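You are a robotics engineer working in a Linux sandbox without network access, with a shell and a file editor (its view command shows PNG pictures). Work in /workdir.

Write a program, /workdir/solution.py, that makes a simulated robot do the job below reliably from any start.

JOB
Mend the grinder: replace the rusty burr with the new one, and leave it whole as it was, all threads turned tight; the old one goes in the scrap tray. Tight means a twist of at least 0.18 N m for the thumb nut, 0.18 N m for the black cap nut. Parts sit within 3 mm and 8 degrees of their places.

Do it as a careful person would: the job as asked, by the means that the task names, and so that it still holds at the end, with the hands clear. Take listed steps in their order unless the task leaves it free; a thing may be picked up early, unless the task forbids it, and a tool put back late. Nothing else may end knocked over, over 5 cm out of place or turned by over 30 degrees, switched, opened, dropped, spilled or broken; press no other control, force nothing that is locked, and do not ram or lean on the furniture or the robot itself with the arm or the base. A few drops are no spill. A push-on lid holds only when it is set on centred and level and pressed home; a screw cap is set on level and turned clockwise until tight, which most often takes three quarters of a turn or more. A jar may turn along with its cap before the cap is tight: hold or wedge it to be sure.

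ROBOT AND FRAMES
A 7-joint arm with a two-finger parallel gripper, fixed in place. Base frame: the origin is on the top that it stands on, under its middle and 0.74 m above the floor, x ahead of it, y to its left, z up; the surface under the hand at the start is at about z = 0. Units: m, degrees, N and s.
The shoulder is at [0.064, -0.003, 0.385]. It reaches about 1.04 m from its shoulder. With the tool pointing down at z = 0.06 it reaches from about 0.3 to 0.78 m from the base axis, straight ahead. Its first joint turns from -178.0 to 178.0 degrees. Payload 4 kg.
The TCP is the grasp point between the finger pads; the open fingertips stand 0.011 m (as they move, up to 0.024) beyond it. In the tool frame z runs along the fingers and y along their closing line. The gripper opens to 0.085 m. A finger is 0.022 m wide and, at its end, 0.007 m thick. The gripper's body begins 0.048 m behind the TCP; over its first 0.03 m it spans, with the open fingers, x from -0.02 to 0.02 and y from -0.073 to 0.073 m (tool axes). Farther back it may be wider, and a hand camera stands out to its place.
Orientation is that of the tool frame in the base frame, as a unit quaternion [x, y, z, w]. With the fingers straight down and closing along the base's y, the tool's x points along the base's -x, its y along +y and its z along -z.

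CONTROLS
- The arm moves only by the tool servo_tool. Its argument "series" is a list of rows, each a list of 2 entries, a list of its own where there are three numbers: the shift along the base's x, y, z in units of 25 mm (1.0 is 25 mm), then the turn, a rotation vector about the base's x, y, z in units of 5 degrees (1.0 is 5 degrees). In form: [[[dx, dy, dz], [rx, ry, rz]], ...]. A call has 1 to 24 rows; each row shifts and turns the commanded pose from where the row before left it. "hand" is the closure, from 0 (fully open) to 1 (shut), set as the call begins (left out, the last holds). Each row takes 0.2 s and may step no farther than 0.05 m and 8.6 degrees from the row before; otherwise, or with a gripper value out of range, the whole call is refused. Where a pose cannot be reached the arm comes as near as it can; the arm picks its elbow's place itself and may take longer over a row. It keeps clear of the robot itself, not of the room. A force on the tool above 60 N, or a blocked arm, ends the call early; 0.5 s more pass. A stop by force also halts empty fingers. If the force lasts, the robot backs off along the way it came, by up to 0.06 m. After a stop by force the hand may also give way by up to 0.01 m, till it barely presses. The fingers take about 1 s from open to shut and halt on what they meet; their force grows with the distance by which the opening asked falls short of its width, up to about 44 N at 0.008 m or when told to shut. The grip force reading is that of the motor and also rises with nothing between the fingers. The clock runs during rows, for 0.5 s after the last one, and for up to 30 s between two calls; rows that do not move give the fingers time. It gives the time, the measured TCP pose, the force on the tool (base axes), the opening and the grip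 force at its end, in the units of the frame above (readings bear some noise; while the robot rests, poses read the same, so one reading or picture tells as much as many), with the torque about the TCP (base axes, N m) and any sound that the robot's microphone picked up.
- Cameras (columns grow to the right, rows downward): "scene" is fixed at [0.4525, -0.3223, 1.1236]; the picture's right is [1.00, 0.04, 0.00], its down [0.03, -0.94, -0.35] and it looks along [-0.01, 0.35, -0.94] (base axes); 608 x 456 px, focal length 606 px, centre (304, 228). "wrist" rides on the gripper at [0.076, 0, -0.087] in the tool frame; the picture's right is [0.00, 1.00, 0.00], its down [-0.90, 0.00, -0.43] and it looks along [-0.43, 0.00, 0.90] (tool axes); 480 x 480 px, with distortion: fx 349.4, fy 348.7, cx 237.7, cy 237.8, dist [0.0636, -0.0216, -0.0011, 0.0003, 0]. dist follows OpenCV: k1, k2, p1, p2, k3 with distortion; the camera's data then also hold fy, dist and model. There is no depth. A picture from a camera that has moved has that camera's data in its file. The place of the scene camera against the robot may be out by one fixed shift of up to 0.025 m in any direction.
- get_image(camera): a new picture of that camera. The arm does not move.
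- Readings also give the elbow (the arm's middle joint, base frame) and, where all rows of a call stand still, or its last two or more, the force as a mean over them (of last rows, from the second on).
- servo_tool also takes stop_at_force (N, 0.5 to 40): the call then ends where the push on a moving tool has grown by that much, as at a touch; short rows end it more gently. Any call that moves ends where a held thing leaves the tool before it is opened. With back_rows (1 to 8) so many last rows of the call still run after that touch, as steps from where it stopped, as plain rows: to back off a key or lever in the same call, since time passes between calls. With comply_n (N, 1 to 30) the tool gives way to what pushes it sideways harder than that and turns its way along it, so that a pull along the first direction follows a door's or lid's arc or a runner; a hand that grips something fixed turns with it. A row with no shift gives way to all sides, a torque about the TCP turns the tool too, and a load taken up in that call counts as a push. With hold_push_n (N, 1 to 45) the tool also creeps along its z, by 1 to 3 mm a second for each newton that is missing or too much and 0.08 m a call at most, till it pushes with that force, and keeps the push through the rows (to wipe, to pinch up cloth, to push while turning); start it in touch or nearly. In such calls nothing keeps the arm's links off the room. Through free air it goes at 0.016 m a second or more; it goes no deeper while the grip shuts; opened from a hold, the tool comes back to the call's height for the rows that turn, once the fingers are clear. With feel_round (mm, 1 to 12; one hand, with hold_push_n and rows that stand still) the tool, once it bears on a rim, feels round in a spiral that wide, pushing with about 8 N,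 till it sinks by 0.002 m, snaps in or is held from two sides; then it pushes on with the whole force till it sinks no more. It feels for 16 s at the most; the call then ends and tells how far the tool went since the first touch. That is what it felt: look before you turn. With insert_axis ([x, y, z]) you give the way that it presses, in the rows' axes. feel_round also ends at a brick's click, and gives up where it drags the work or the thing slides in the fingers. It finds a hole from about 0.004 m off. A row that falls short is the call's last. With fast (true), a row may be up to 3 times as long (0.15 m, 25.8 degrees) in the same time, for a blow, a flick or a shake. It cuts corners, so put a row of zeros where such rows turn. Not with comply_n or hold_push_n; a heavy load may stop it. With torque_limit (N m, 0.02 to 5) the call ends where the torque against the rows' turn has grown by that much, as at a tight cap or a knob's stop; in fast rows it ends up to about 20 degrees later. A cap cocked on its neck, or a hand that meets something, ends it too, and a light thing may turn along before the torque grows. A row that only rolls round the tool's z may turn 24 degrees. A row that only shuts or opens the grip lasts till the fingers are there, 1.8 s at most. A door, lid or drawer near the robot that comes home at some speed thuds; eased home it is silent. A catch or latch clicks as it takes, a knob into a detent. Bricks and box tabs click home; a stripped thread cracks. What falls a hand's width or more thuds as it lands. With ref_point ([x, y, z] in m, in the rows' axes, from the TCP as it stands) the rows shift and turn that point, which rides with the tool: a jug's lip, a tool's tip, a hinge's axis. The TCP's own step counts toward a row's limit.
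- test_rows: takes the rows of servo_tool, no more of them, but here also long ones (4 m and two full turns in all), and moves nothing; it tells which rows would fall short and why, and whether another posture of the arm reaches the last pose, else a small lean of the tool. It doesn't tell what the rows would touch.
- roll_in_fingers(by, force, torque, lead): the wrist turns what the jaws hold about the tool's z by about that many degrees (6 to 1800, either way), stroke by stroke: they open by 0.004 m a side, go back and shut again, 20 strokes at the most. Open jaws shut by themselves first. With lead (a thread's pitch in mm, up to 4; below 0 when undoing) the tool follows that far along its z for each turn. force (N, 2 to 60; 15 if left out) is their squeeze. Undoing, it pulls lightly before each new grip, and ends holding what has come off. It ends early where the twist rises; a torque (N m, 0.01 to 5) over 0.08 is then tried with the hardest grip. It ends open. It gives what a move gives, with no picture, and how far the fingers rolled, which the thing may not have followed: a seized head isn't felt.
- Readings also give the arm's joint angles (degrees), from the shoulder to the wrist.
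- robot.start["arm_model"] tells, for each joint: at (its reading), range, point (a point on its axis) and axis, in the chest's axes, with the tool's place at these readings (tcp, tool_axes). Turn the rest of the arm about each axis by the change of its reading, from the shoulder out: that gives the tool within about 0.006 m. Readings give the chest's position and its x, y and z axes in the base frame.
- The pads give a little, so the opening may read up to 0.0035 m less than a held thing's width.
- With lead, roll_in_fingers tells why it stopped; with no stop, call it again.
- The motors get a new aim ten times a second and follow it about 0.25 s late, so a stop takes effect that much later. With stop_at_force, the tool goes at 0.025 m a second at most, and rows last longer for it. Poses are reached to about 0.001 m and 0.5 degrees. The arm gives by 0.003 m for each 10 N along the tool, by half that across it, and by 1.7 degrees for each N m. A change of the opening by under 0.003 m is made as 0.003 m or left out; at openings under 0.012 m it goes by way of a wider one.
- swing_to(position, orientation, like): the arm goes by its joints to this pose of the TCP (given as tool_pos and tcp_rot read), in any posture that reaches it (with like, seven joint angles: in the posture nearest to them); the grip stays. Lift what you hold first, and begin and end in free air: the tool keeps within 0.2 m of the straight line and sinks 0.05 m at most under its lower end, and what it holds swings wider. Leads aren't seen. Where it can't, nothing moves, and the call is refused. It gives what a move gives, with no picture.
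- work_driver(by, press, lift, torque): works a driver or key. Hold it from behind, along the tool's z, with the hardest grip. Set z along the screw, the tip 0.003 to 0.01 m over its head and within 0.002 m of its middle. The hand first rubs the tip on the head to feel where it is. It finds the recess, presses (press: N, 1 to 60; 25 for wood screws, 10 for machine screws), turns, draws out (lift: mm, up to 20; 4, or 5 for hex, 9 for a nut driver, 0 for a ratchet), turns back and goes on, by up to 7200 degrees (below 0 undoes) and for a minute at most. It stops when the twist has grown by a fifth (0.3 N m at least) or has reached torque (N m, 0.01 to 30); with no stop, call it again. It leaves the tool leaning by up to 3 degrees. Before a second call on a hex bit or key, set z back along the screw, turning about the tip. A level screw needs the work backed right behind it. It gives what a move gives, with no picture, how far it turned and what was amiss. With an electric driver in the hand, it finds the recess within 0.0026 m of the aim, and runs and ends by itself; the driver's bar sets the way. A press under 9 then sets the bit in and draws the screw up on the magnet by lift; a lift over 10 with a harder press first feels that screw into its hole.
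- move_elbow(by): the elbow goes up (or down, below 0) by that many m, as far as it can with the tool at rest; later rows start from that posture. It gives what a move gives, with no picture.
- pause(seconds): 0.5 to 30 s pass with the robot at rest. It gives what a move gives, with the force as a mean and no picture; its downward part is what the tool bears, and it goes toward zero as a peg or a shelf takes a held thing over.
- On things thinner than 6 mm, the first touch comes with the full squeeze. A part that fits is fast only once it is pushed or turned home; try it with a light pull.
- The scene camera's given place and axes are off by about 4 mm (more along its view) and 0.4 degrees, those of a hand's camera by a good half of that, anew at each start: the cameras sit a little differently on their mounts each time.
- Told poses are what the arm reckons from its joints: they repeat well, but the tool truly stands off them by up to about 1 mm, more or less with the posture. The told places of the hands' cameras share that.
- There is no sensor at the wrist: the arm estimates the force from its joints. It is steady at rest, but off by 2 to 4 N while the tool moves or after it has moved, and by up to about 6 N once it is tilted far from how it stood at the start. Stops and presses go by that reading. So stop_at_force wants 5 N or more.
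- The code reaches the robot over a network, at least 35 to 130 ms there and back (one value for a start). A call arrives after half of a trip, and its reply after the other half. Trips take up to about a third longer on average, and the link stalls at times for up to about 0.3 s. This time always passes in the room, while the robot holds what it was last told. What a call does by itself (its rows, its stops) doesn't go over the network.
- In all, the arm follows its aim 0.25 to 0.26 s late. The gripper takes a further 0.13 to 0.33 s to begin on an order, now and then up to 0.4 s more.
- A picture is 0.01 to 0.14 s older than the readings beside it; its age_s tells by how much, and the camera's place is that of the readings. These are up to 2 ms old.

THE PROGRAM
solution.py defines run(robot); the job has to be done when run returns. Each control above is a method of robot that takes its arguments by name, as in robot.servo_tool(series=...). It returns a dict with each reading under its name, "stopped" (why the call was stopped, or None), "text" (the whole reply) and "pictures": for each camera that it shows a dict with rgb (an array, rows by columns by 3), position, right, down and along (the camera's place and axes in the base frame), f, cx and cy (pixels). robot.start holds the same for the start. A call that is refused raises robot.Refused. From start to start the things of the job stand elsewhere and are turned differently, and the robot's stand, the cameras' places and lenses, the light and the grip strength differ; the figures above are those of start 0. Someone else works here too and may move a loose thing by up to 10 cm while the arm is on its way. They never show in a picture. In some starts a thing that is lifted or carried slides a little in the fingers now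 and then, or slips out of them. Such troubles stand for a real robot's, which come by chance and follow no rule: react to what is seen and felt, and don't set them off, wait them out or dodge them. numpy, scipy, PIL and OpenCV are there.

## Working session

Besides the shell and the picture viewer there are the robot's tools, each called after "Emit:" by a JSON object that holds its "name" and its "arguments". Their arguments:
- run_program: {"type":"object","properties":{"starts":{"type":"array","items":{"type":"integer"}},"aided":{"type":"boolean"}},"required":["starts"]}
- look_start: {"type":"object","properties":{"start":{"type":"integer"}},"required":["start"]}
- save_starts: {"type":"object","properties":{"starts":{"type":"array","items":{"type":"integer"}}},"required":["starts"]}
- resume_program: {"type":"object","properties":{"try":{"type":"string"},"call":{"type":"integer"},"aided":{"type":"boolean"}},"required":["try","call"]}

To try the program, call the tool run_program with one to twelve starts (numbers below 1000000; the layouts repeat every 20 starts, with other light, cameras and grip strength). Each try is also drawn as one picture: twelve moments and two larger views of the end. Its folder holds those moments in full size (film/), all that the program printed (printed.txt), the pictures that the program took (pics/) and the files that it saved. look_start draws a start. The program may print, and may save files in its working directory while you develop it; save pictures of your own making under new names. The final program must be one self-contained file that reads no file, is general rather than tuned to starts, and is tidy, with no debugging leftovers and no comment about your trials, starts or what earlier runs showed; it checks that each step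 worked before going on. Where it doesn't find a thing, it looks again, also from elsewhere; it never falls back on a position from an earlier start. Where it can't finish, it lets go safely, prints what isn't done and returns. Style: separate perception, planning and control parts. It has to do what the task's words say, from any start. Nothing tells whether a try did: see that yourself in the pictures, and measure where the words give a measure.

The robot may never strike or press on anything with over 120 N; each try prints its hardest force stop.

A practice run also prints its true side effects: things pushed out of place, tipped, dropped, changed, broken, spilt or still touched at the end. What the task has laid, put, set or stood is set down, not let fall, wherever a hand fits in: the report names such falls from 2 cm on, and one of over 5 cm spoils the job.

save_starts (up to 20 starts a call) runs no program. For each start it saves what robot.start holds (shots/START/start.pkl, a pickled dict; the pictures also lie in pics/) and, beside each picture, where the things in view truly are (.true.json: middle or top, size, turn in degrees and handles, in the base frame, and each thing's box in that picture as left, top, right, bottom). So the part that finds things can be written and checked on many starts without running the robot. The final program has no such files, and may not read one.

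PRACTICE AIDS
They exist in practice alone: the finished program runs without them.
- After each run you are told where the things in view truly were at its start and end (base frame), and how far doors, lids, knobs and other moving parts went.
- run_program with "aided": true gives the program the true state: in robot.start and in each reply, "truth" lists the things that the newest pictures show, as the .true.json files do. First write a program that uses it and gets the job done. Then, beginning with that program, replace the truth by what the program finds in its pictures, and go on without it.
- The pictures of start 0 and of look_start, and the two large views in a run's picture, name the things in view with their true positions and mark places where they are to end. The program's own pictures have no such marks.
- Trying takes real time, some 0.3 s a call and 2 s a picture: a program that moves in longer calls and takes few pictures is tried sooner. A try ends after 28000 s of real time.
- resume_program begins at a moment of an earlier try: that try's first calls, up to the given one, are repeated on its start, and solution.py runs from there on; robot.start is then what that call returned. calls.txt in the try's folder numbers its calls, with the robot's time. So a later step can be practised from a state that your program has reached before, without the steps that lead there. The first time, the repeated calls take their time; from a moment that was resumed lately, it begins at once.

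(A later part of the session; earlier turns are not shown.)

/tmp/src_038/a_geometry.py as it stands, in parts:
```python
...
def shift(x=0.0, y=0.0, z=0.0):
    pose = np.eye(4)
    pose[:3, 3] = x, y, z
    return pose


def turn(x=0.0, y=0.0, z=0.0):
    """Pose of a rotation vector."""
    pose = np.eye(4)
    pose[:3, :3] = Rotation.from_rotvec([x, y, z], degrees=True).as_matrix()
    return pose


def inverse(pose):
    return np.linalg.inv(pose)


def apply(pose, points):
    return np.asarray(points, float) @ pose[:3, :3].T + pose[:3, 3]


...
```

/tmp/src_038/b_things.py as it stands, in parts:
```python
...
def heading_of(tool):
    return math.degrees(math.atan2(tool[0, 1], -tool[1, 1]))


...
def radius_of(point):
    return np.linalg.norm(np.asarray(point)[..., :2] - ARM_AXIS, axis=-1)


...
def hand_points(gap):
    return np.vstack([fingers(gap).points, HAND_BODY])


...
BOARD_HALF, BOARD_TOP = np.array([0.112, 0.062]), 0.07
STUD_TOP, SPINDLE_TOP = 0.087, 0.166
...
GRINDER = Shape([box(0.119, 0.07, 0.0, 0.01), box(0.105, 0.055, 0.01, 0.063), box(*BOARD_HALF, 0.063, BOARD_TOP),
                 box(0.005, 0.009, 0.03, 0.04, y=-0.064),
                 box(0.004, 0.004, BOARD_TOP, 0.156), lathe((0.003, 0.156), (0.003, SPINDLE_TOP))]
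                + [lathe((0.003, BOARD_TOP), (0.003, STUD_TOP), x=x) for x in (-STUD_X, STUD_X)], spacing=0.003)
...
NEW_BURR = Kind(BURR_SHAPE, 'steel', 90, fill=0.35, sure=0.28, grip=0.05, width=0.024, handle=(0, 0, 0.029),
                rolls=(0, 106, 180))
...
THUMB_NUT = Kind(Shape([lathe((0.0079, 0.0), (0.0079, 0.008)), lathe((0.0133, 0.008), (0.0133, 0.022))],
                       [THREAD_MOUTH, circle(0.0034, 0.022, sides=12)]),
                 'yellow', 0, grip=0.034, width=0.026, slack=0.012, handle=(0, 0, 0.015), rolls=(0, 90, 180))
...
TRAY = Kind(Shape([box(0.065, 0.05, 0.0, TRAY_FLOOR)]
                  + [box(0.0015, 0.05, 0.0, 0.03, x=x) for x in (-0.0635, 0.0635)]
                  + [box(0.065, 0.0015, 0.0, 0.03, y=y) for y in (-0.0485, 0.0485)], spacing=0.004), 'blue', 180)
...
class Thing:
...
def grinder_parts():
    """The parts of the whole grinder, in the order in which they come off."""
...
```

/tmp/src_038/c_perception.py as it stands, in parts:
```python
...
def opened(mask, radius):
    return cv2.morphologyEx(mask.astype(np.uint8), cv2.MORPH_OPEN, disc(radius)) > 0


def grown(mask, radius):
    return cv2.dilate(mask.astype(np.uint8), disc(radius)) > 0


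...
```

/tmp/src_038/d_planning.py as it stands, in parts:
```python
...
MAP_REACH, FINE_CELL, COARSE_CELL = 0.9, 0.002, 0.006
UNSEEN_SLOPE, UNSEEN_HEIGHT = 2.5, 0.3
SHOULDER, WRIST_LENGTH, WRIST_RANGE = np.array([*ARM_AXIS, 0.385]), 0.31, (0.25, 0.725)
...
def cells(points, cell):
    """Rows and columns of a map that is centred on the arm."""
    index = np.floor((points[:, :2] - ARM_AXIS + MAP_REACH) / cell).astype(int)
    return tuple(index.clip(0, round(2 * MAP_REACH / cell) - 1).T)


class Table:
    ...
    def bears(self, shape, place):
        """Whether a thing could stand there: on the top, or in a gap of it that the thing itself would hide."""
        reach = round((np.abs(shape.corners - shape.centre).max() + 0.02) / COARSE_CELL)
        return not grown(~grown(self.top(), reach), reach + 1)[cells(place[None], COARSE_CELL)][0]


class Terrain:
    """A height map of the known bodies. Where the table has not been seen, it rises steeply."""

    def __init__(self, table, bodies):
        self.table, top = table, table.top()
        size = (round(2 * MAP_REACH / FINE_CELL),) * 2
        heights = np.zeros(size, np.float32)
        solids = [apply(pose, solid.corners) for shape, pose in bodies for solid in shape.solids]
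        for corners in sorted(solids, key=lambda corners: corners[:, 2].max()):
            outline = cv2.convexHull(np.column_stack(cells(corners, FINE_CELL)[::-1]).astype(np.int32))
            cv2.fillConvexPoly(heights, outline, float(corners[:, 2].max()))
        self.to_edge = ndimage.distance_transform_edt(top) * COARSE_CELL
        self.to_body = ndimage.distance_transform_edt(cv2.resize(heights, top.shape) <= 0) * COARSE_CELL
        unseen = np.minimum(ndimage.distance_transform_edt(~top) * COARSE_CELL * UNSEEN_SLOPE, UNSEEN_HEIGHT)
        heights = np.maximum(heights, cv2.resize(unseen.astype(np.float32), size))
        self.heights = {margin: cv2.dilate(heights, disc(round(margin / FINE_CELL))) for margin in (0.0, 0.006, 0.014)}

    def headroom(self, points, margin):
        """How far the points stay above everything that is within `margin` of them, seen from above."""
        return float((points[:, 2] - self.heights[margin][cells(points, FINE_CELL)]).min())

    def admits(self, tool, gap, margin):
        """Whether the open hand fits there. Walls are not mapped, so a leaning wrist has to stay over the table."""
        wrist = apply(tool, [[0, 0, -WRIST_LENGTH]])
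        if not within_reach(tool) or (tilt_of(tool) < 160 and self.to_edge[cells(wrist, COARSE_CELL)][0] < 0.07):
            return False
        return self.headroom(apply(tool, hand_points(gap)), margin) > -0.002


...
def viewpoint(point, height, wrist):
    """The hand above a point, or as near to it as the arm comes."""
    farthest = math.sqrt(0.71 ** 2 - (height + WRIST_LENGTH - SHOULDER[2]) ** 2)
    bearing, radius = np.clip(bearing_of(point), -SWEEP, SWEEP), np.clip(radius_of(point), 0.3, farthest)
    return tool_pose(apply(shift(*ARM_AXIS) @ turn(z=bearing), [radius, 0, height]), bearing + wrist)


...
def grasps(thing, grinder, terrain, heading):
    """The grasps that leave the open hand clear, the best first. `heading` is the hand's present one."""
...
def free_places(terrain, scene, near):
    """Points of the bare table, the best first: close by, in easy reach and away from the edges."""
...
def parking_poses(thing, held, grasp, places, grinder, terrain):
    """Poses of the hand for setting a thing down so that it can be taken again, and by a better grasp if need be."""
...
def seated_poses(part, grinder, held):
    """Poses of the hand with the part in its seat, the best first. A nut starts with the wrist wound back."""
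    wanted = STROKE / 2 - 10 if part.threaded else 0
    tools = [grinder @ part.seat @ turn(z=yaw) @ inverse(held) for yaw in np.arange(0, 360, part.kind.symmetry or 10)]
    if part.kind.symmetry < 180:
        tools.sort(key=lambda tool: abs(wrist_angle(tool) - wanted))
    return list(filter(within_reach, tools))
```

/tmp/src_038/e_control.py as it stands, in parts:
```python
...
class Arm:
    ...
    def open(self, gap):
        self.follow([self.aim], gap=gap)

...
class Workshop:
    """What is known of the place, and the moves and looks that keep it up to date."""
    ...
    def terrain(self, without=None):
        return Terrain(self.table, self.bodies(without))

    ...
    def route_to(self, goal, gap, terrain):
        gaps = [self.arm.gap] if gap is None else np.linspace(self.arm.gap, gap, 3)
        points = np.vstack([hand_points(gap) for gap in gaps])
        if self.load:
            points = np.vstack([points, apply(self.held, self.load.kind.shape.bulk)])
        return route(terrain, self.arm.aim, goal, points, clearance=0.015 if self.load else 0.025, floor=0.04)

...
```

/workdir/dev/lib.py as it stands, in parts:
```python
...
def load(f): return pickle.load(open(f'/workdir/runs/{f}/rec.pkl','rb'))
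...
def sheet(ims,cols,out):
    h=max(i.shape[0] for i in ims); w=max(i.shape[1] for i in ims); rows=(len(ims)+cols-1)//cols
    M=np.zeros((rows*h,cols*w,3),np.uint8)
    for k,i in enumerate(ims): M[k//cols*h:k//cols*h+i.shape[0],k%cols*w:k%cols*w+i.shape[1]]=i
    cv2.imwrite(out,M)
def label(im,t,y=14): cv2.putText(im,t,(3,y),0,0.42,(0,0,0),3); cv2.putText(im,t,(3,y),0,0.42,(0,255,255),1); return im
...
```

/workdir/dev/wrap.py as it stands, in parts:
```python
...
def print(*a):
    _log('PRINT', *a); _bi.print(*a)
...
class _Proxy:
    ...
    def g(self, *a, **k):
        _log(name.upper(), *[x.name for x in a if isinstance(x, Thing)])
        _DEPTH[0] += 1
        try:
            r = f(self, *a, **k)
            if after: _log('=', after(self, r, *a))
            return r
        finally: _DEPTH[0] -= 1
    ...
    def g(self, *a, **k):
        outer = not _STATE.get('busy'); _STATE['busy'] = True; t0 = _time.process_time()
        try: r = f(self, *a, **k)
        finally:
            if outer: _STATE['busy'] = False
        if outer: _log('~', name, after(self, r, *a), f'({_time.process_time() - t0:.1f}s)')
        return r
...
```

```bash
cd /workdir; python - <<'EOF'
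def sub(f,a,b):
    s=open(f).read(); assert s.count(a)==1,(f,a,s.count(a)); open(f,'w').write(s.replace(a,b))
sub('src/d_planning.py','''        return not grown(~grown(self.top(), reach), reach + 1)[cells(place[None], COARSE_CELL)][0]
''','''        return not grown(~grown(self.top(), reach), reach + 1)[cells(place[None], COARSE_CELL)][0]

    def obstacles(self, grinder):
        """Heights to allow for large unknown things within the table's outline, such as the leaflet.

        Their sides may be sheer. They count as low only beside the grinder, where the hand has to work.
        """
        top, outline = self.top(), np.zeros(self.seen.shape, np.uint8)
        cv2.fillConvexPoly(outline, cv2.convexHull(cv2.findNonZero(top.astype(np.uint8))), 1)
        beside = np.abs(apply(inverse(grinder), self.points)[..., :2]) - BOARD_HALF
        heights = np.minimum(np.linalg.norm(beside.clip(min=0), axis=2) * UNSEEN_SLOPE, UNSEEN_HEIGHT)
        return heights * (opened(~top, 12) & ~grown(outline == 0, 3))
''')
sub('src/d_planning.py','''    """A height map of the known bodies. Where the table has not been seen, it rises steeply."""

    def __init__(self, table, bodies):''','''    """A height map of the known bodies and of obstacles. Where the table has not been seen, it rises steeply."""

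    def __init__(self, table, bodies, obstacles=0.0):''')
sub('src/d_planning.py','''cv2.resize(unseen.astype(np.float32), size))''','''cv2.resize(np.maximum(unseen, obstacles).astype(np.float32), size))''')
sub('src/e_control.py','''Terrain(self.table, self.bodies(without))''','''Terrain(self.table, self.bodies(without), self.table.obstacles(self.grinder))''')
EOF
grep -n "def apply" -A4 src/a_geometry.py
cat > dev/t41.py <<'EOF'
exec(open('/workdir/dev/rp.py').read())
D=pickle.load(open('/tmp/surveys.pkl','rb'))
ims=[]
for lay in sorted(D):
    d=D[lay]; T=d['table']; top=T.top(); G=d['grinder']
    t=time.time(); ob=T.obstacles(G); dt=time.time()-t
    parts=grinder_parts()
    for p in parts: p.pose=G@p.seat
    burr=Thing('new burr',NEW_BURR,shift(z=BOARD_TOP),pose=d['burr'])
    bodies=[(GRINDER,G),(TRAY.shape,d['tray'])]
    old,new=Terrain(T,bodies),Terrain(T,bodies,ob)
    L=d['leaf']; P=shift(*L['centre'][:2])@turn(z=L['yaw'])
    s,u=np.meshgrid(np.linspace(-.21,.21,60),np.linspace(0,1,40)); board=apply(P,np.column_stack([s.ravel(),-0.0965+0.135*u.ravel(),0.265*u.ravel()]))
    board=board[(radius_of(board)<0.85)]
    pk=[board[:,2]-X.heights[0.014][cells(board,FINE_CELL)] for X in (old,new)]
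    w=pk[1].argmax()
    n=[[sum(g.regrasps==0 for g in grasps(p,G,X,0)) for p in parts+[burr]] for X in (old,new)]
    print(lay,np.round([p.max() for p in pk],3),'worst at',apply(inverse(P),board[w]),round(dt,3),n[0],'' if n[0]==n[1] else n[1])
    im=(np.dstack([cv2.resize(X.heights[0.0],top.shape) for X in (old,new,new)])/0.3*200+top[...,None]*np.array([0,50,0])).astype(np.uint8)
    im[cells(apply(P,np.vstack([np.column_stack([np.linspace(-.21,.21,80),np.full(80,y),np.zeros(80)]) for y in (-0.0965,0.04)])),COARSE_CELL)]=(0,0,255)
    ims.append(label(cv2.resize(im[110:],(360,228),interpolation=cv2.INTER_NEAREST),str(lay)))
sheet(ims,4,'v/b.png')
EOF
python dev/t41.py
```

```text
53:def apply(pose, points):
54-    return np.asarray(points, float) @ pose[:3, :3].T + pose[:3, 3]
55-
56-
57-def placed_at(pose, position):
0 [0.23 0.01] worst at [ 0.21 -0.07  0.05] 0.015 [22, 2, 22, 21, 21, 2, 22, 21] 
1 [0.23 0.02] worst at [ 0.21 -0.07  0.05] 0.008 [21, 2, 21, 21, 22, 2, 21, 21] 
2 [ 0.18 -0.01] worst at [ 0.21 -0.08  0.03] 0.007 [21, 2, 21, 21, 22, 2, 21, 21] 
3 [0.23 0.  ] worst at [ 0.21 -0.08  0.04] 0.007 [21, 2, 21, 21, 21, 2, 21, 21] 
4 [0.17 0.  ] worst at [ 0.21 -0.08  0.04] 0.008 [22, 2, 22, 21, 21, 2, 22, 21] 
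5 [0.23 0.05] worst at [ 0.21 -0.05  0.09] 0.007 [22, 2, 22, 22, 22, 1, 22, 22] 
6 [0.2  0.01] worst at [ 0.21 -0.07  0.05] 0.007 [22, 2, 22, 22, 22, 1, 22, 21] 
7 [0.21 0.01] worst at [ 0.21 -0.07  0.05] 0.008 [21, 2, 21, 21, 22, 2, 21, 21] 
8 [0.18 0.02] worst at [ 0.21 -0.07  0.05] 0.007 [21, 2, 21, 22, 21, 2, 21, 22] 
9 [0.2 0. ] worst at [ 0.21 -0.08  0.04] 0.009 [21, 2, 21, 21, 22, 2, 21, 21] 
10 [0.21 0.03] worst at [ 0.21 -0.06  0.07] 0.008 [22, 2, 22, 21, 21, 2, 22, 21] 
11 [0.22 0.  ] worst at [ 0.21 -0.08  0.04] 0.007 [21, 2, 21, 21, 22, 2, 21, 21] 
12 [ 0.21 -0.01] worst at [ 0.21 -0.08  0.03] 0.007 [21, 2, 21, 22, 21, 2, 21, 21] 
13 [0.22 0.12] worst at [ 0.21 -0.02  0.16] 0.007 [21, 2, 21, 21, 21, 2, 21, 21] 
14 [0.22 0.  ] worst at [ 0.21 -0.08  0.04] 0.007 [22, 2, 22, 22, 22, 1, 22, 22] 
15 [0.22 0.01] worst at [ 0.21 -0.07  0.05] 0.007 [21, 2, 21, 21, 22, 1, 21, 22] 
16 [ 0.22 -0.  ] worst at [ 0.21 -0.08  0.04] 0.007 [22, 2, 22, 21, 21, 2, 22, 22] 
17 [0.23 0.01] worst at [ 0.21 -0.07  0.05] 0.007 [22, 2, 22, 22, 22, 1, 22, 21] 
18 [0.22 0.  ] worst at [ 0.21 -0.08  0.04] 0.007 [21, 2, 21, 21, 22, 2, 21, 21] 
19 [ 0.21 -0.01] worst at [ 0.21 -0.08  0.03] 0.007 [21, 2, 21, 21, 22, 2, 21, 21] 
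```

View /workdir/v/b.png

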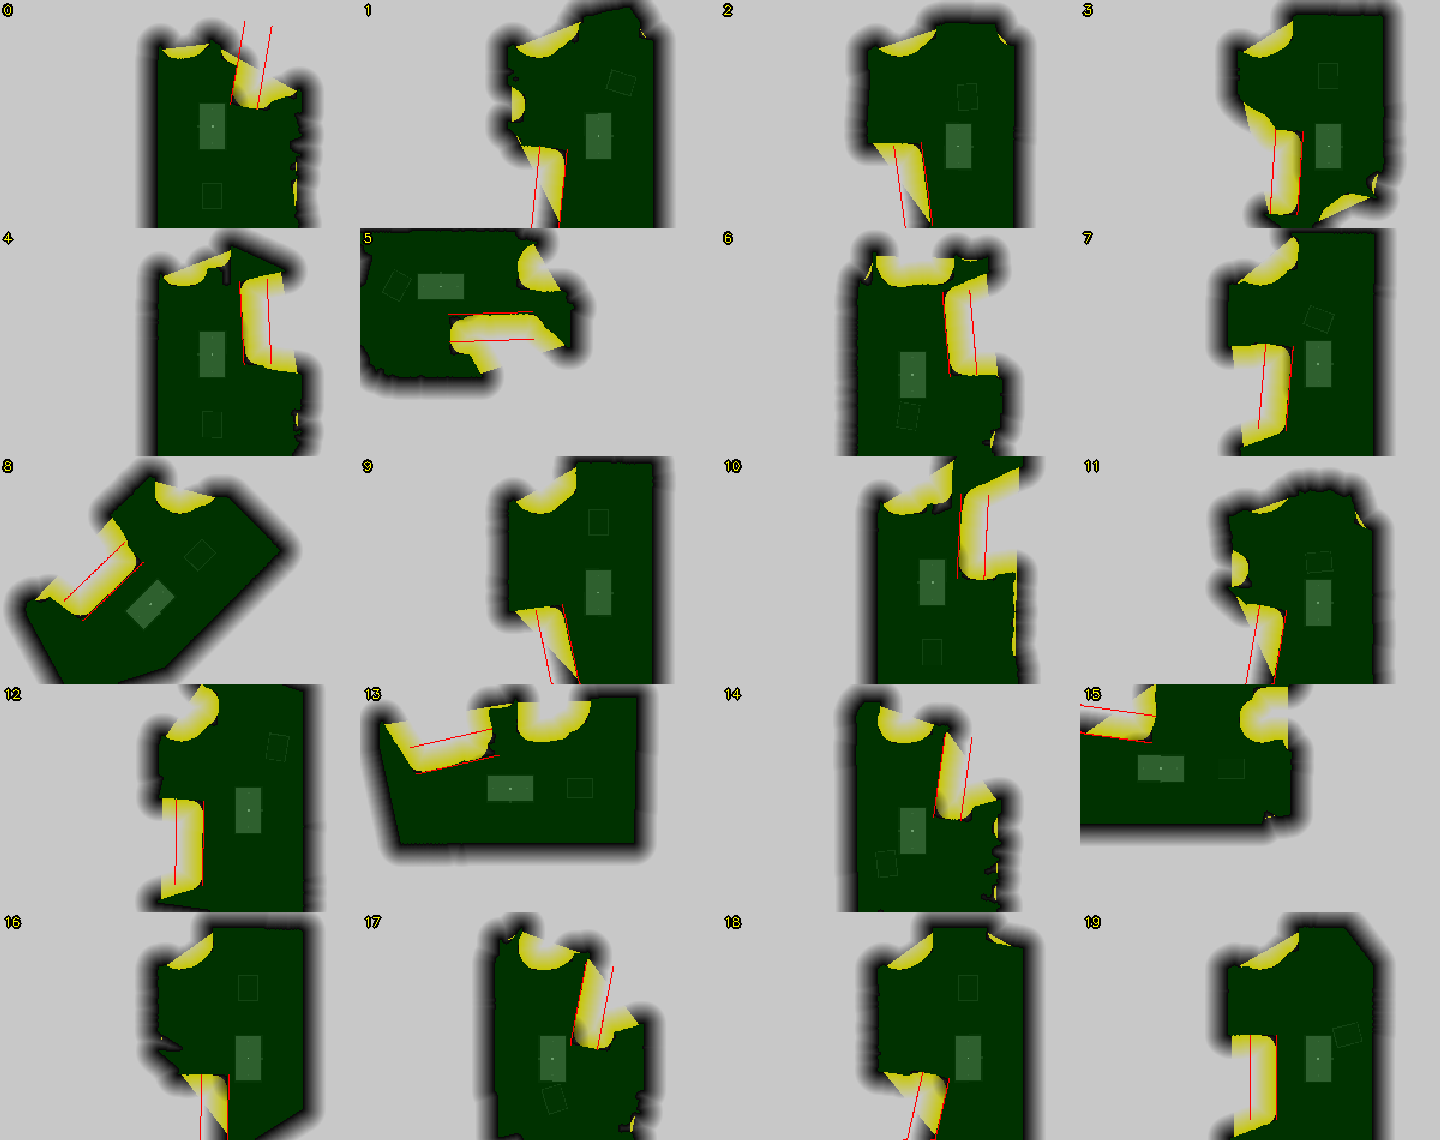

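```bash
cd /workdir; python - <<'EOF'
def sub(f,a,b):
    s=open(f).read(); assert s.count(a)==1,(f,a,s.count(a)); open(f,'w').write(s.replace(a,b))
sub('src/d_planning.py','heights * (opened(~top, 12) & ~grown(outline == 0, 3))','heights * (grown(opened(~top, 12), 4) & ~grown(outline == 0, 3))')
EOF
python dev/t41.py | cut -c1-120
cat > dev/t42.py <<'EOF'
# dry run of the carrying routes: peak height, wrist stretch, true clearance from the leaflet
exec(open('/workdir/dev/rp.py').read())
from scipy.spatial import cKDTree
D=pickle.load(open('/tmp/surveys.pkl','rb'))
def leaf_points(L):
    P=shift(*L['centre'][:2])@turn(z=L['yaw'])
    s,u=np.meshgrid(np.linspace(-.21,.21,106),np.linspace(0,1,75)); s,u=s.ravel(),u.ravel()
    return apply(P,np.vstack([np.column_stack([s,-0.0965+0.135*u,0.265*u]),np.column_stack([s,-0.0965+0.193*u,0*u+0.002])]))
class FakeRobot:
    start=dict(tool_pos=[.3,0,.3],tcp_rot=[0,1,0,0],finger_gap=0.04); Refused=KeyError
for lay in (map(int,sys.argv[1:]) if sys.argv[1:] else sorted(D)):
    d=D[lay]; shop=Workshop(FakeRobot()); shop.table=d['table']; shop.grinder=G=d['grinder']; shop.tray.pose=d['tray']; shop.new_burr.pose=d['burr']
    scene=[v for v in d['views'] if v.tool is None][0]; tree=cKDTree(leaf_points(d['leaf']))
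    for p in shop.parts: p.pose=G@p.seat
    arm=shop.arm; arm.aim=viewpoint(G[:3,3],0.24,0); out=[]
    def go(goal,tag):
        poses=shop.route_to(goal,None,shop.terrain()); pts=hand_points(arm.gap)
        if shop.load: pts=np.vstack([pts,apply(shop.held,shop.load.kind.shape.points)])
        allp=[arm.aim]+poses+[goal]
        out.append((tag,max(p[2,3] for p in poses),max(np.linalg.norm(apply(p,[0,0,-WRIST_LENGTH])-SHOULDER) for p in poses),min(0.06,min(tree.query(apply(p,pts),distance_upper_bound=0.06)[0].min() for p in allp))))
        arm.aim=goal
    def take(p):
        g=grasps(p,G,shop.terrain(p),heading_of(arm.aim))[0]; go(g.tool@shift(z=-0.05),'to '+p.name); arm.aim=g.tool
        shop.load,shop.held,shop.grasp=p,inverse(g.tool)@p.pose,g; p.pose=None
    def drop(t): p=shop.load; p.pose=t@shop.held; shop.load=None; arm.aim=t@shift(z=-0.05)
    far=[]
    for p in shop.parts[:-1]:
        take(p); T=shop.terrain()
        t=next(parking_poses(p,shop.held,shop.grasp,free_places(T,scene,arm.aim[:3,3]),G,T)); go(shift(z=0.04)@t,'park '+p.name); drop(t)
        far.append(apply(inverse(G),p.pose[:3,3])[:2]*100)
    shop.parts[-1].pose=None
    for p in [shop.new_burr]+shop.parts[-2::-1]:
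        take(p); ts=seated_poses(p,G,shop.held)
        if not ts: print('no seat',p.name); drop(arm.aim); continue
        post=STUD_TOP if p.kind is THUMB_NUT else SPINDLE_TOP
        go(shift(z=post+0.005-p.seat[2,3])@ts[0],'fit '+p.name); drop(ts[0])
    h=max(out,key=lambda o:o[1]); w=max(out,key=lambda o:o[2]); c=min(out,key=lambda o:o[3])
    print(lay,f'peak {h[1]:.3f} ({h[0]}) stretch {w[2]:.3f} ({w[0]}) clear {c[3]*1e3:.0f} ({c[0]}) high {sum(o[1]>0.3 for o in out)}',str(np.round(far).astype(int).tolist()).replace(' ',''),flush=True)
EOF
python dev/t42.py
```

```text
0 [ 0.23 -0.04] worst at [-0.21  0.04  0.27] 0.017 [22, 2, 22, 21, 21, 2, 22, 21] 
1 [ 0.23 -0.04] worst at [-0.15  0.04  0.27] 0.009 [21, 2, 21, 21, 22, 2, 21, 21] 
2 [ 0.18 -0.04] worst at [-0.15  0.04  0.27] 0.008 [21, 2, 21, 21, 22, 2, 21, 21] 
3 [ 0.23 -0.04] worst at [-0.21  0.04  0.27] 0.008 [21, 2, 21, 21, 21, 2, 21, 21] 
4 [ 0.17 -0.04] worst at [-0.21  0.04  0.27] 0.009 [22, 2, 22, 21, 21, 2, 22, 21] [22, 2, 22, 21, 21, 2, 22, 14]
5 [ 0.23 -0.01] worst at [ 0.21 -0.1   0.  ] 0.008 [22, 2, 22, 22, 22, 1, 22, 22] 
6 [ 0.2  -0.04] worst at [-0.21  0.04  0.27] 0.008 [22, 2, 22, 22, 22, 1, 22, 21] [22, 2, 22, 22, 22, 1, 22, 13]
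7 [ 0.21 -0.04] worst at [-0.21  0.04  0.27] 0.008 [21, 2, 21, 21, 22, 2, 21, 21] 
8 [ 0.18 -0.04] worst at [-0.21  0.04  0.27] 0.008 [21, 2, 21, 22, 21, 2, 21, 22] 
9 [ 0.2  -0.04] worst at [-0.11  0.04  0.27] 0.009 [21, 2, 21, 21, 22, 2, 21, 21] 
10 [ 0.21 -0.04] worst at [-0.21  0.04  0.27] 0.008 [22, 2, 22, 21, 21, 2, 22, 21] [22, 2, 22, 21, 21, 2, 22, 15]
11 [ 0.22 -0.04] worst at [-0.13  0.04  0.27] 0.008 [21, 2, 21, 21, 22, 2, 21, 21] [21, 2, 21, 21, 22, 2, 21, 16]
12 [ 0.21 -0.04] worst at [-0.21  0.04  0.27] 0.008 [21, 2, 21, 22, 21, 2, 21, 21] 
13 [0.22 0.08] worst at [ 0.21 -0.05  0.08] 0.009 [21, 2, 21, 21, 21, 2, 21, 21] [21, 2, 21, 21, 21, 2, 21, 16]
14 [ 0.22 -0.04] worst at [-0.21  0.04  0.27] 0.008 [22, 2, 22, 22, 22, 1, 22, 22] 
15 [ 0.22 -0.04] worst at [-0.1   0.04  0.27] 0.008 [21, 2, 21, 21, 22, 1, 21, 22] 
16 [ 0.22 -0.04] worst at [-0.06  0.04  0.27] 0.008 [22, 2, 22, 21, 21, 2, 22, 22] 
17 [ 0.23 -0.04] worst at [-0.21  0.04  0.27] 0.008 [22, 2, 22, 22, 22, 1, 22, 21] [22, 2, 22, 22, 22, 1, 22, 15]
18 [ 0.22 -0.04] worst at [-0.08  0.04  0.27] 0.008 [21, 2, 21, 21, 22, 2, 21, 21] 
19 [ 0.21 -0.04] worst at [-0.21  0.04  0.27] 0.008 [21, 2, 21, 21, 22, 2, 21, 21] [21, 2, 21, 21, 22, 2, 21, 15]
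0 peak 0.385 (park hopper) stretch 0.672 (to new burr) clear 41 (fit left thumb nut) high 2 [[-1,-12],[9,14],[6,-12],[1,18],[17,0],[3,29]]
1 peak 0.385 (park hopper) stretch 0.606 (to left thumb nut) clear 46 (fit hopper) high 2 [[2,-13],[6,12],[18,0],[11,12],[17,-7],[10,27]]
2 peak 0.293 (park left thumb nut) stretch 0.659 (to new burr) clear 60 (to cap nut) high 0 [[7,-13],[18,8],[14,-14],[13,20],[22,-14],[36,-16]]
3 peak 0.251 (park hopper) stretch 0.674 (to left thumb nut) clear 60 (to cap nut) high 0 [[16,0],[13,-14],[18,7],[23,0],[25,-9],[36,-15]]
4 peak 0.277 (to new burr) stretch 0.658 (to new burr) clear 32 (fit hopper) high 0 [[1,-12],[18,-9],[8,-12],[-4,-16],[17,6],[19,15]]
5 peak 0.385 (fit hopper) stretch 0.719 (park hopper) clear 34 (fit hopper) high 2 [[0,-12],[10,15],[-7,-12],[-14,-12],[7,-12],[9,24]]
6 peak 0.385 (park hopper) stretch 0.741 (fit hopper) clear 38 (fit hopper) high 2 [[-4,-13],[8,-12],[7,12],[-11,-13],[14,-13],[12,21]]
7 peak 0.251 (park hopper) stretch 0.643 (to right thumb nut) clear 60 (to cap nut) high 0 [[2,-13],[9,-14],[22,-16],[-5,-13],[31,-7],[40,-7]]
8 peak 0.251 (fit hopper) stretch 0.642 (to right thumb nut) clear 60 (to cap nut) high 0 [[1,-13],[8,-15],[18,1],[-6,-13],[22,-13],[37,-15]]
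9 peak 0.385 (park hopper) stretch 0.607 (to left thumb nut) clear 44 (fit hopper) high 2 [[2,-13],[5,14],[10,-13],[-1,12],[17,0],[8,23]]
10 peak 0.376 (park hopper) stretch 0.672 (park hopper) clear 49 (fit hopper) high 2 [[1,-12],[14,11],[8,-12],[-4,-16],[17,1],[13,20]]
11 peak 0.291 (park left thumb nut) stretch 0.664 (to new burr) clear 58 (park left thumb nut) high 0 [[7,12],[17,-14],[14,12],[9,20],[24,-13],[34,-5]]
12 peak 0.250 (park hopper) stretch 0.632 (to right thumb nut) clear 60 (to cap nut) high 0 [[5,-13],[-16,11],[6,12],[-17,5],[17,-4],[37,-2]]
13 peak 0.251 (park hopper) stretch 0.516 (to new burr) clear 40 (fit hopper) high 0 [[-1,-12],[-16,-12],[6,-14],[-17,1],[17,-8],[-26,-3]]
14 peak 0.385 (fit hopper) stretch 0.706 (park hopper) clear 35 (fit hopper) high 2 [[0,-13],[9,16],[-7,-13],[-15,-11],[5,-17],[9,25]]
15 peak 0.302 (park left thumb nut) stretch 0.618 (to left thumb nut) clear 37 (fit left thumb nut) high 1 [[0,-13],[7,-15],[7,12],[7,20],[18,0],[23,-16]]
16 peak 0.251 (park hopper) stretch 0.672 (to left thumb nut) clear 41 (to collar) high 0 [[9,12],[4,20],[15,-13],[11,19],[20,3],[31,-13]]
17 peak 0.331 (park hopper) stretch 0.676 (park hopper) clear 36 (fit hopper) high 2 [[0,-13],[9,16],[-7,-13],[-14,-11],[13,-13],[11,25]]
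18 peak 0.251 (park hopper) stretch 0.673 (to left thumb nut) clear 45 (to collar) high 0 [[9,12],[4,20],[18,-1],[11,-11],[16,7],[14,21]]
19 peak 0.251 (park hopper) stretch 0.702 (to new burr) clear 60 (to cap nut) high 0 [[16,0],[18,8],[22,-5],[24,2],[22,-13],[31,-9]]
```

```bash
cd /workdir; ls; wc -l src/*; cat dev/mk.sh; diff -r /tmp/src_038 src
```

```text
data
dev
pics
runs
shots
solution.py
src
start0
v
  171 src/a_geometry.py
  174 src/b_things.py
  443 src/c_perception.py
  289 src/d_planning.py
  695 src/e_control.py
 1772 total
#!/bin/bash
# mk.sh dev [extra] | final
cd /workdir
if [ "$1" = final ]; then cat src/*.py > solution.py; else cat src/*.py dev/wrap.py $2 > solution.py; fi
python -c "import solution" && wc -l solution.py
diff -r /tmp/src_038/d_planning.py src/d_planning.py
46a47,57
>     def obstacles(self, grinder):
>         """Heights to allow for large unknown things within the table's outline, such as the leaflet.
> 
>         Their sides may be sheer. They count as low only beside the grinder, where the hand has to work.
>         """
>         top, outline = self.top(), np.zeros(self.seen.shape, np.uint8)
>         cv2.fillConvexPoly(outline, cv2.convexHull(cv2.findNonZero(top.astype(np.uint8))), 1)
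>         beside = np.abs(apply(inverse(grinder), self.points)[..., :2]) - BOARD_HALF
>         heights = np.minimum(np.linalg.norm(beside.clip(min=0), axis=2) * UNSEEN_SLOPE, UNSEEN_HEIGHT)
>         return heights * (grown(opened(~top, 12), 4) & ~grown(outline == 0, 3))
> 
49c60
<     """A height map of the known bodies. Where the table has not been seen, it rises steeply."""
---
>     """A height map of the known bodies and of obstacles. Where the table has not been seen, it rises steeply."""
51c62
<     def __init__(self, table, bodies):
---
>     def __init__(self, table, bodies, obstacles=0.0):
62c73
<         heights = np.maximum(heights, cv2.resize(unseen.astype(np.float32), size))
---
>         heights = np.maximum(heights, cv2.resize(np.maximum(unseen, obstacles).astype(np.float32), size))
diff -r /tmp/src_038/e_control.py src/e_control.py
140c140
<         return Terrain(self.table, self.bodies(without))
---
>         return Terrain(self.table, self.bodies(without), self.table.obstacles(self.grinder))
```

```bash
cd /workdir; cat src/a_geometry.py src/b_things.py
```

```text
"""Replace the rusty burr of a hand grinder.

The file has four parts: geometry (shapes of the things and of the hand), perception
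(finding those shapes in pictures), planning (grasps, parking places and paths) and
control (arm motions and the steps of the job). Lengths are in m and angles in degrees;
a pose is a 4 x 4 matrix in the base frame.
"""
import contextlib
import itertools
import math
from dataclasses import dataclass, field, replace
from functools import lru_cache, partial

import cv2
import numpy as np
from scipy import ndimage
from scipy.spatial import ConvexHull
from scipy.spatial.transform import Rotation


# ======================================================================================
# Geometry
# ======================================================================================

UP = np.array([0.0, 0.0, 1.0])


def unit(vector):
    return vector / np.maximum(np.linalg.norm(vector, axis=-1, keepdims=True), 1e-12)


def wrap(angle, period=360.0):
    return (angle + period / 2) % period - period / 2


def shift(x=0.0, y=0.0, z=0.0):
    pose = np.eye(4)
    pose[:3, 3] = x, y, z
    return pose


def turn(x=0.0, y=0.0, z=0.0):
    """Pose of a rotation vector."""
    pose = np.eye(4)
    pose[:3, :3] = Rotation.from_rotvec([x, y, z], degrees=True).as_matrix()
    return pose


def inverse(pose):
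    return np.linalg.inv(pose)


def apply(pose, points):
    return np.asarray(points, float) @ pose[:3, :3].T + pose[:3, 3]


def placed_at(pose, position):
    """The same orientation at another position."""
    pose = pose.copy()
    pose[:3, 3] = position
    return pose


def yaw_of(pose):
    return math.degrees(math.atan2(-pose[0, 1], pose[1, 1]))


def tilt_of(pose):
    return math.degrees(math.acos(np.clip(pose[2, 2], -1, 1)))


def turn_between(start, end):
    """Rotation vector, in base axes, that takes one orientation to another."""
    return Rotation.from_matrix(end[:3, :3] @ start[:3, :3].T).as_rotvec(degrees=True)


def alike(pose, other, distance, angle):
    return np.linalg.norm((pose - other)[:3, 3]) < distance and np.linalg.norm(turn_between(pose, other)) < angle


def tilted(pose, about, tilt):
    """The pose turned about a point of its own frame, by the least that gives it this tilt."""
    axis = np.cross(pose[:3, 2], UP)
    pivot = shift(*apply(pose, about))
    return pivot @ turn(*unit(axis) * (tilt_of(pose) - tilt)) @ inverse(pivot) @ pose


def circle(radius, z, x=0.0, y=0.0, sides=32):
    angles = np.arange(sides) * 2 * np.pi / sides
    return np.column_stack([x + radius * np.cos(angles), y + radius * np.sin(angles), np.full(sides, z)])


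def rectangle(half_x, half_y, z, x=0.0, y=0.0):
    return np.array([[x + i * half_x, y + j * half_y, z] for i, j in ((1, 1), (-1, 1), (-1, -1), (1, -1))])


class Solid:
    """A convex body."""

    def __init__(self, *corners):
        self.corners = np.vstack(corners)
        self.hull = ConvexHull(self.corners)
        self.planes = np.unique(self.hull.equations.round(7), axis=0)

    def edges(self):
        """Each edge as its two ends and the normals of the two faces that meet there."""
        normals = self.hull.equations[:, :3]
        for i, (face, neighbours) in enumerate(zip(self.hull.simplices, self.hull.neighbors)):
            for k, j in enumerate(neighbours):
                if j > i and normals[i] @ normals[j] < 0.9999:
                    yield (*self.corners[np.delete(face, k)], normals[i], normals[j])

    def contains(self, points, skin=0.0003):
        return (points @ self.planes[:, :3].T + self.planes[:, 3]).max(axis=1) < -skin

    def hides(self, points, eye, skin=0.0003):
        """Whether the body lies between each point and the eye."""
        outside = points @ self.planes[:, :3].T + self.planes[:, 3] + skin
        rate = (eye - points) @ self.planes[:, :3].T
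        crossing = -outside / np.where(np.abs(rate) < 1e-12, 1e-12, rate)
        enter = np.where(rate < 0, crossing, 0.0).max(axis=1)
        leave = np.where(rate >= 0, crossing, 1.0).min(axis=1)
        return np.maximum(enter, 0.0) < leave


def box(half_x, half_y, bottom, top, x=0.0, y=0.0):
    return Solid(rectangle(half_x, half_y, bottom, x, y), rectangle(half_x, half_y, top, x, y))


def lathe(*profile, x=0.0, y=0.0):
    """A round body from (radius, height) pairs."""
    return Solid(*(circle(radius, z, x, y) for radius, z in profile))


class Shape:
    """Convex solids and flat loops (holes, rims), with points sampled along all their edges.

    A loop runs anticlockwise when seen from the side on which it is visible.
    """

    def __init__(self, solids, loops=(), spacing=0.002):
        self.solids, self.loops = solids, loops
        self.corners = np.vstack([solid.corners for solid in solids])
        self.centre = (self.corners.min(axis=0) + self.corners.max(axis=0)) / 2
        edges = [(*edge, False) for solid in solids for edge in solid.edges()]
        for loop in loops:
            normal = unit(np.cross(loop[1] - loop[0], loop[2] - loop[1]))
            edges += [(a, b, normal, normal, True) for a, b in zip(loop, np.roll(loop, 1, axis=0))]
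        samples = []
        for a, b, left, right, drawn in edges:
            length = np.linalg.norm(b - a)
            count = max(1, round(length / spacing))
            for step in (np.arange(count) + 0.5) / count:
                samples.append([*(a + step * (b - a)), *(b - a) / count, *left, *right, drawn or left @ right < 0.5])
        samples = np.array(samples)
        samples = samples[~np.any([solid.contains(samples[:, :3]) for solid in solids], axis=0)]
        self.points, self.spans, self.left, self.right = np.split(samples[:, :12], 4, axis=1)
        self.sharp = samples[:, 12] > 0
        self.bulk = np.vstack([self.points[::2] * [share, share, 1] for share in (1, 0.66, 0.33, 0.05)])

    def hides(self, points, eye):
        return np.any([solid.hides(points, eye) for solid in self.solids], axis=0)

    def visible_edges(self, eye):
        """Sample points that an eye sees as outline or crease, with the stretch each stands for."""
        sight = unit(eye - self.points)
        left, right = (sight * self.left).sum(axis=1), (sight * self.right).sum(axis=1)
        shown = ((left > 0) != (right > 0)) | (self.sharp & (np.minimum(left, right) > 0.1))
        points, spans = self.points[shown], self.spans[shown]
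        seen = ~self.hides(points, eye)
        return points[seen], spans[seen]


# The hand. Its camera stands out on the tool's +x side, which is called its heading.

ARM_AXIS = np.array([0.06, 0.0])
FULL_GAP = 0.0852
CAMERA_MOUNT = shift(0.0758, 0.0, -0.0865) @ turn(y=-25.53) @ turn(z=90)


def tool_pose(position, heading, pitch=0.0):
    """Fingers down and the camera towards `heading`; a positive pitch lifts the camera."""
    return shift(*position) @ turn(z=heading) @ turn(y=-pitch) @ turn(x=180)


def heading_of(tool):
    return math.degrees(math.atan2(tool[0, 1], -tool[1, 1]))


def bearing_of(point):
    return math.degrees(math.atan2(point[1] - ARM_AXIS[1], point[0] - ARM_AXIS[0]))


def radius_of(point):
    return np.linalg.norm(np.asarray(point)[..., :2] - ARM_AXIS, axis=-1)


def wrist_angle(tool):
    """About where the last joint stands in this pose; it turns 175 degrees either way."""
    return wrap(heading_of(tool) - bearing_of(tool[:3, 3]))


@lru_cache(maxsize=None)
def finger_shape(gap_mm):
    half = gap_mm / 2000
    tip = 0.0245 - 0.0135 * (2 * half / FULL_GAP) ** 2.6
    solids = []
    for side in (1, -1):
        back = side * (half + 0.009)
        solids += [
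            box(0.011, 0.0035, tip - 0.038, tip, y=side * (half + 0.0035)),
            Solid(rectangle(0.008, 0.003, tip - 0.010, y=back), rectangle(0.0135, 0.008, tip - 0.040, y=back)),
            Solid(rectangle(0.015, 0.008, tip - 0.042, y=back), rectangle(0.0195, 0.008, -0.062, y=side * 0.016)),
            Solid(rectangle(0.0135, 0.008, tip - 0.045, y=side * (half + 0.02)),
                  rectangle(0.0135, 0.012, -0.05, y=side * (0.052 + 0.2 * half)))]
    return Shape(solids, spacing=0.005)


def fingers(gap):
    return finger_shape(max(0, round(gap * 1000)))


HAND_BODY = np.vstack([Shape([box(0.02, 0.05, -0.078, -0.048), box(0.035, 0.025, -0.125, -0.075, x=0.066)],
                             spacing=0.01).points]
                      + [circle(0.04 if z > -0.14 else 0.05, z, sides=20) for z in np.arange(-0.08, -0.36, -0.02)])


def hand_points(gap):
    return np.vstack([fingers(gap).points, HAND_BODY])


# The things. Each has its origin under its axis, at its foot; the grinder's x runs through its
# two studs and its crank points along +y.

STUD_X = 0.085
BOARD_HALF, BOARD_TOP = np.array([0.112, 0.062]), 0.07
STUD_TOP, SPINDLE_TOP = 0.087, 0.166
THREAD_PITCH = 0.001
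TRAY_FLOOR = 0.004

GRINDER = Shape([box(0.119, 0.07, 0.0, 0.01), box(0.105, 0.055, 0.01, 0.063), box(*BOARD_HALF, 0.063, BOARD_TOP),
                 box(0.005, 0.009, 0.03, 0.04, y=-0.064),
                 box(0.004, 0.004, BOARD_TOP, 0.156), lathe((0.003, 0.156), (0.003, SPINDLE_TOP))]
                + [lathe((0.003, BOARD_TOP), (0.003, STUD_TOP), x=x) for x in (-STUD_X, STUD_X)], spacing=0.003)


@dataclass(eq=False)
class Kind:
    """What a thing looks like, how it can lie and how it is held."""
    shape: Shape
    colour: str
    symmetry: float             # the turn about its axis after which it looks the same; 0 if round
    fill: float = 0.8           # the share of its outline that shows this colour
    sure: float = 0.33          # the score from which a fit is believed
    grip: float = 0.0           # height of the TCP over its foot when it is held upright
    width: float = 0.0          # between the fingers
    slack: float = 0.016        # how much wider than that the fingers open
    headings: tuple = tuple(range(0, 360, 15))      # of the hand against the thing, the best first
    handle: tuple = None        # where the fingertips can take it when it has fallen over
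    rolls: tuple = (0,)         # turns about its y that give the ways it can lie
    flips: tuple = ()           # the same about its x
    steepest: float = 180       # the tilt beyond which it has to be tipped back before it can be taken

    def ways_to_lie(self):
        return [turn(y=roll) for roll in self.rolls] + [turn(x=flip) for flip in self.flips]

    def settled(self, pose):
        """About how it comes to lie on the table when it is let go in this pose."""
        tilt = min(np.abs(self.rolls), key=lambda roll: abs(roll - tilt_of(pose)))
        return resting(self.shape, tilted(pose, self.shape.centre, tilt), 0.0)

    def plainest(self, pose, last):
        """Of poses that look the same: a plain ring counts as upright, a long thing as turned least from `last`."""
        if self.rolls == (0, 90) and tilt_of(pose) > 90:
            return pose @ shift(*2 * self.shape.centre) @ turn(y=180)
        if self.symmetry == 180 and last is not None and pose[:3, 1] @ last[:3, 1] < 0:
            return pose @ turn(z=180)
        return pose


def through_hole(loop, height):
    return [loop + height * UP, loop[::-1]]


THREAD_MOUTH = circle(0.0044, 0.0, sides=12)[::-1]
BURR_SHAPE = Shape([lathe((0.019, 0.0), (0.0215, 0.004), (0.011, 0.024)), lathe((0.012, 0.018), (0.012, 0.036))],
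                   through_hole(rectangle(0.0044, 0.0044, 0.0), 0.036))
NEW_BURR = Kind(BURR_SHAPE, 'steel', 90, fill=0.35, sure=0.28, grip=0.05, width=0.024, handle=(0, 0, 0.029),
                rolls=(0, 106, 180))
RUSTY_BURR = replace(NEW_BURR, colour='rust', fill=0.55)
HOPPER = Kind(Shape([box(0.029, 0.1, 0.0, 0.006), lathe((0.025, 0.006), (0.025, 0.024)),
                     lathe((0.025, 0.024), (0.042, 0.0515)), lathe((0.0133, 0.0515), (0.0133, 0.06))],
                    [circle(0.039, 0.0515), rectangle(0.0075, 0.039, 0.053), circle(0.006, 0.06, sides=16)]
                    + [circle(0.004, 0.006, y=y, sides=12) for y in (-STUD_X, STUD_X)], spacing=0.003),
              'red', 180, fill=0.6, grip=0.07, width=0.026, slack=0.008, headings=(-90, 90), rolls=(0, 75),
              steepest=25)
THUMB_NUT = Kind(Shape([lathe((0.0079, 0.0), (0.0079, 0.008)), lathe((0.0133, 0.008), (0.0133, 0.022))],
                       [THREAD_MOUTH, circle(0.0034, 0.022, sides=12)]),
                 'yellow', 0, grip=0.034, width=0.026, slack=0.012, handle=(0, 0, 0.015), rolls=(0, 90, 180))
COLLAR = Kind(Shape([lathe((0.017, 0.0), (0.017, 0.014))], through_hole(circle(0.0076, 0.0, sides=16), 0.014)),
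              'black', 0, grip=0.0265, width=0.034, handle=(0, 0, 0.007), rolls=(0, 90))
CRANK = Kind(Shape([box(0.012, 0.012, 0.0, 0.012), box(0.0075, 0.043, 0.0, 0.01, y=0.055),
                    lathe((0.0065, 0.01), (0.012, 0.0255), (0.012, 0.0405), (0.0058, 0.048), y=0.088)],
                   through_hole(rectangle(0.0045, 0.0045, 0.0), 0.012)),
             'steel', 360, fill=0.5, grip=0.026, width=0.024, headings=(-90, 90), handle=(0, 0.088, 0.033),
             rolls=(0, 82, -82), flips=(159,), steepest=125)
CAP_NUT = Kind(Shape([lathe((0.013, 0.0), (0.013, 0.015), (0.0113, 0.0193), (0.0065, 0.0214), (0.001, 0.022))],
                     [THREAD_MOUTH]),
               'black', 0, grip=0.028, width=0.026, slack=0.012, handle=(0, 0, 0.01), rolls=(0, 90, 180))
TRAY = Kind(Shape([box(0.065, 0.05, 0.0, TRAY_FLOOR)]
                  + [box(0.0015, 0.05, 0.0, 0.03, x=x) for x in (-0.0635, 0.0635)]
                  + [box(0.065, 0.0015, 0.0, 0.03, y=y) for y in (-0.0485, 0.0485)], spacing=0.004), 'blue', 180)

# The colours that each body may be taken for.
LOOKS = {GRINDER: (), TRAY.shape: (), BURR_SHAPE: ('steel', 'rust'), HOPPER.shape: ('rust',), CRANK.shape: ('steel',),
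         THUMB_NUT.shape: ('yellow', 'rust'), COLLAR.shape: ('black', 'steel'), CAP_NUT.shape: ('black', 'steel')}


@dataclass(eq=False)
class Thing:
    name: str
    kind: Kind
    seat: np.ndarray = None     # its place in the grinder's frame
    threaded: bool = False
    pose: np.ndarray = None     # where it stands; None while it is held or not known
    last: np.ndarray = None     # where it was last seen or let go
    tight: bool = False         # whether the hand has turned it tight
    failed_grasps: list = field(default_factory=list)       # poses of the hand, since it last held the thing
    empty_places: list = field(default_factory=list)        # where pictures showed it but the fingers found nothing


def grinder_parts():
    """The parts of the whole grinder, in the order in which they come off."""
    return [Thing('cap nut', CAP_NUT, shift(z=0.156), threaded=True),
            Thing('crank', CRANK, shift(z=0.144)),
            Thing('collar', COLLAR, shift(z=0.13)),
            Thing('left thumb nut', THUMB_NUT, shift(-STUD_X, 0.0, 0.076), threaded=True),
            Thing('right thumb nut', THUMB_NUT, shift(STUD_X, 0.0, 0.076), threaded=True),
            Thing('hopper', HOPPER, shift(z=BOARD_TOP) @ turn(z=90)),
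            Thing('rusty burr', RUSTY_BURR, shift(z=BOARD_TOP))]


def resting(shape, pose, level):
    """The pose raised or lowered till the shape stands on this level."""
    return shift(z=level - apply(pose, shape.corners)[:, 2].min()) @ pose
```

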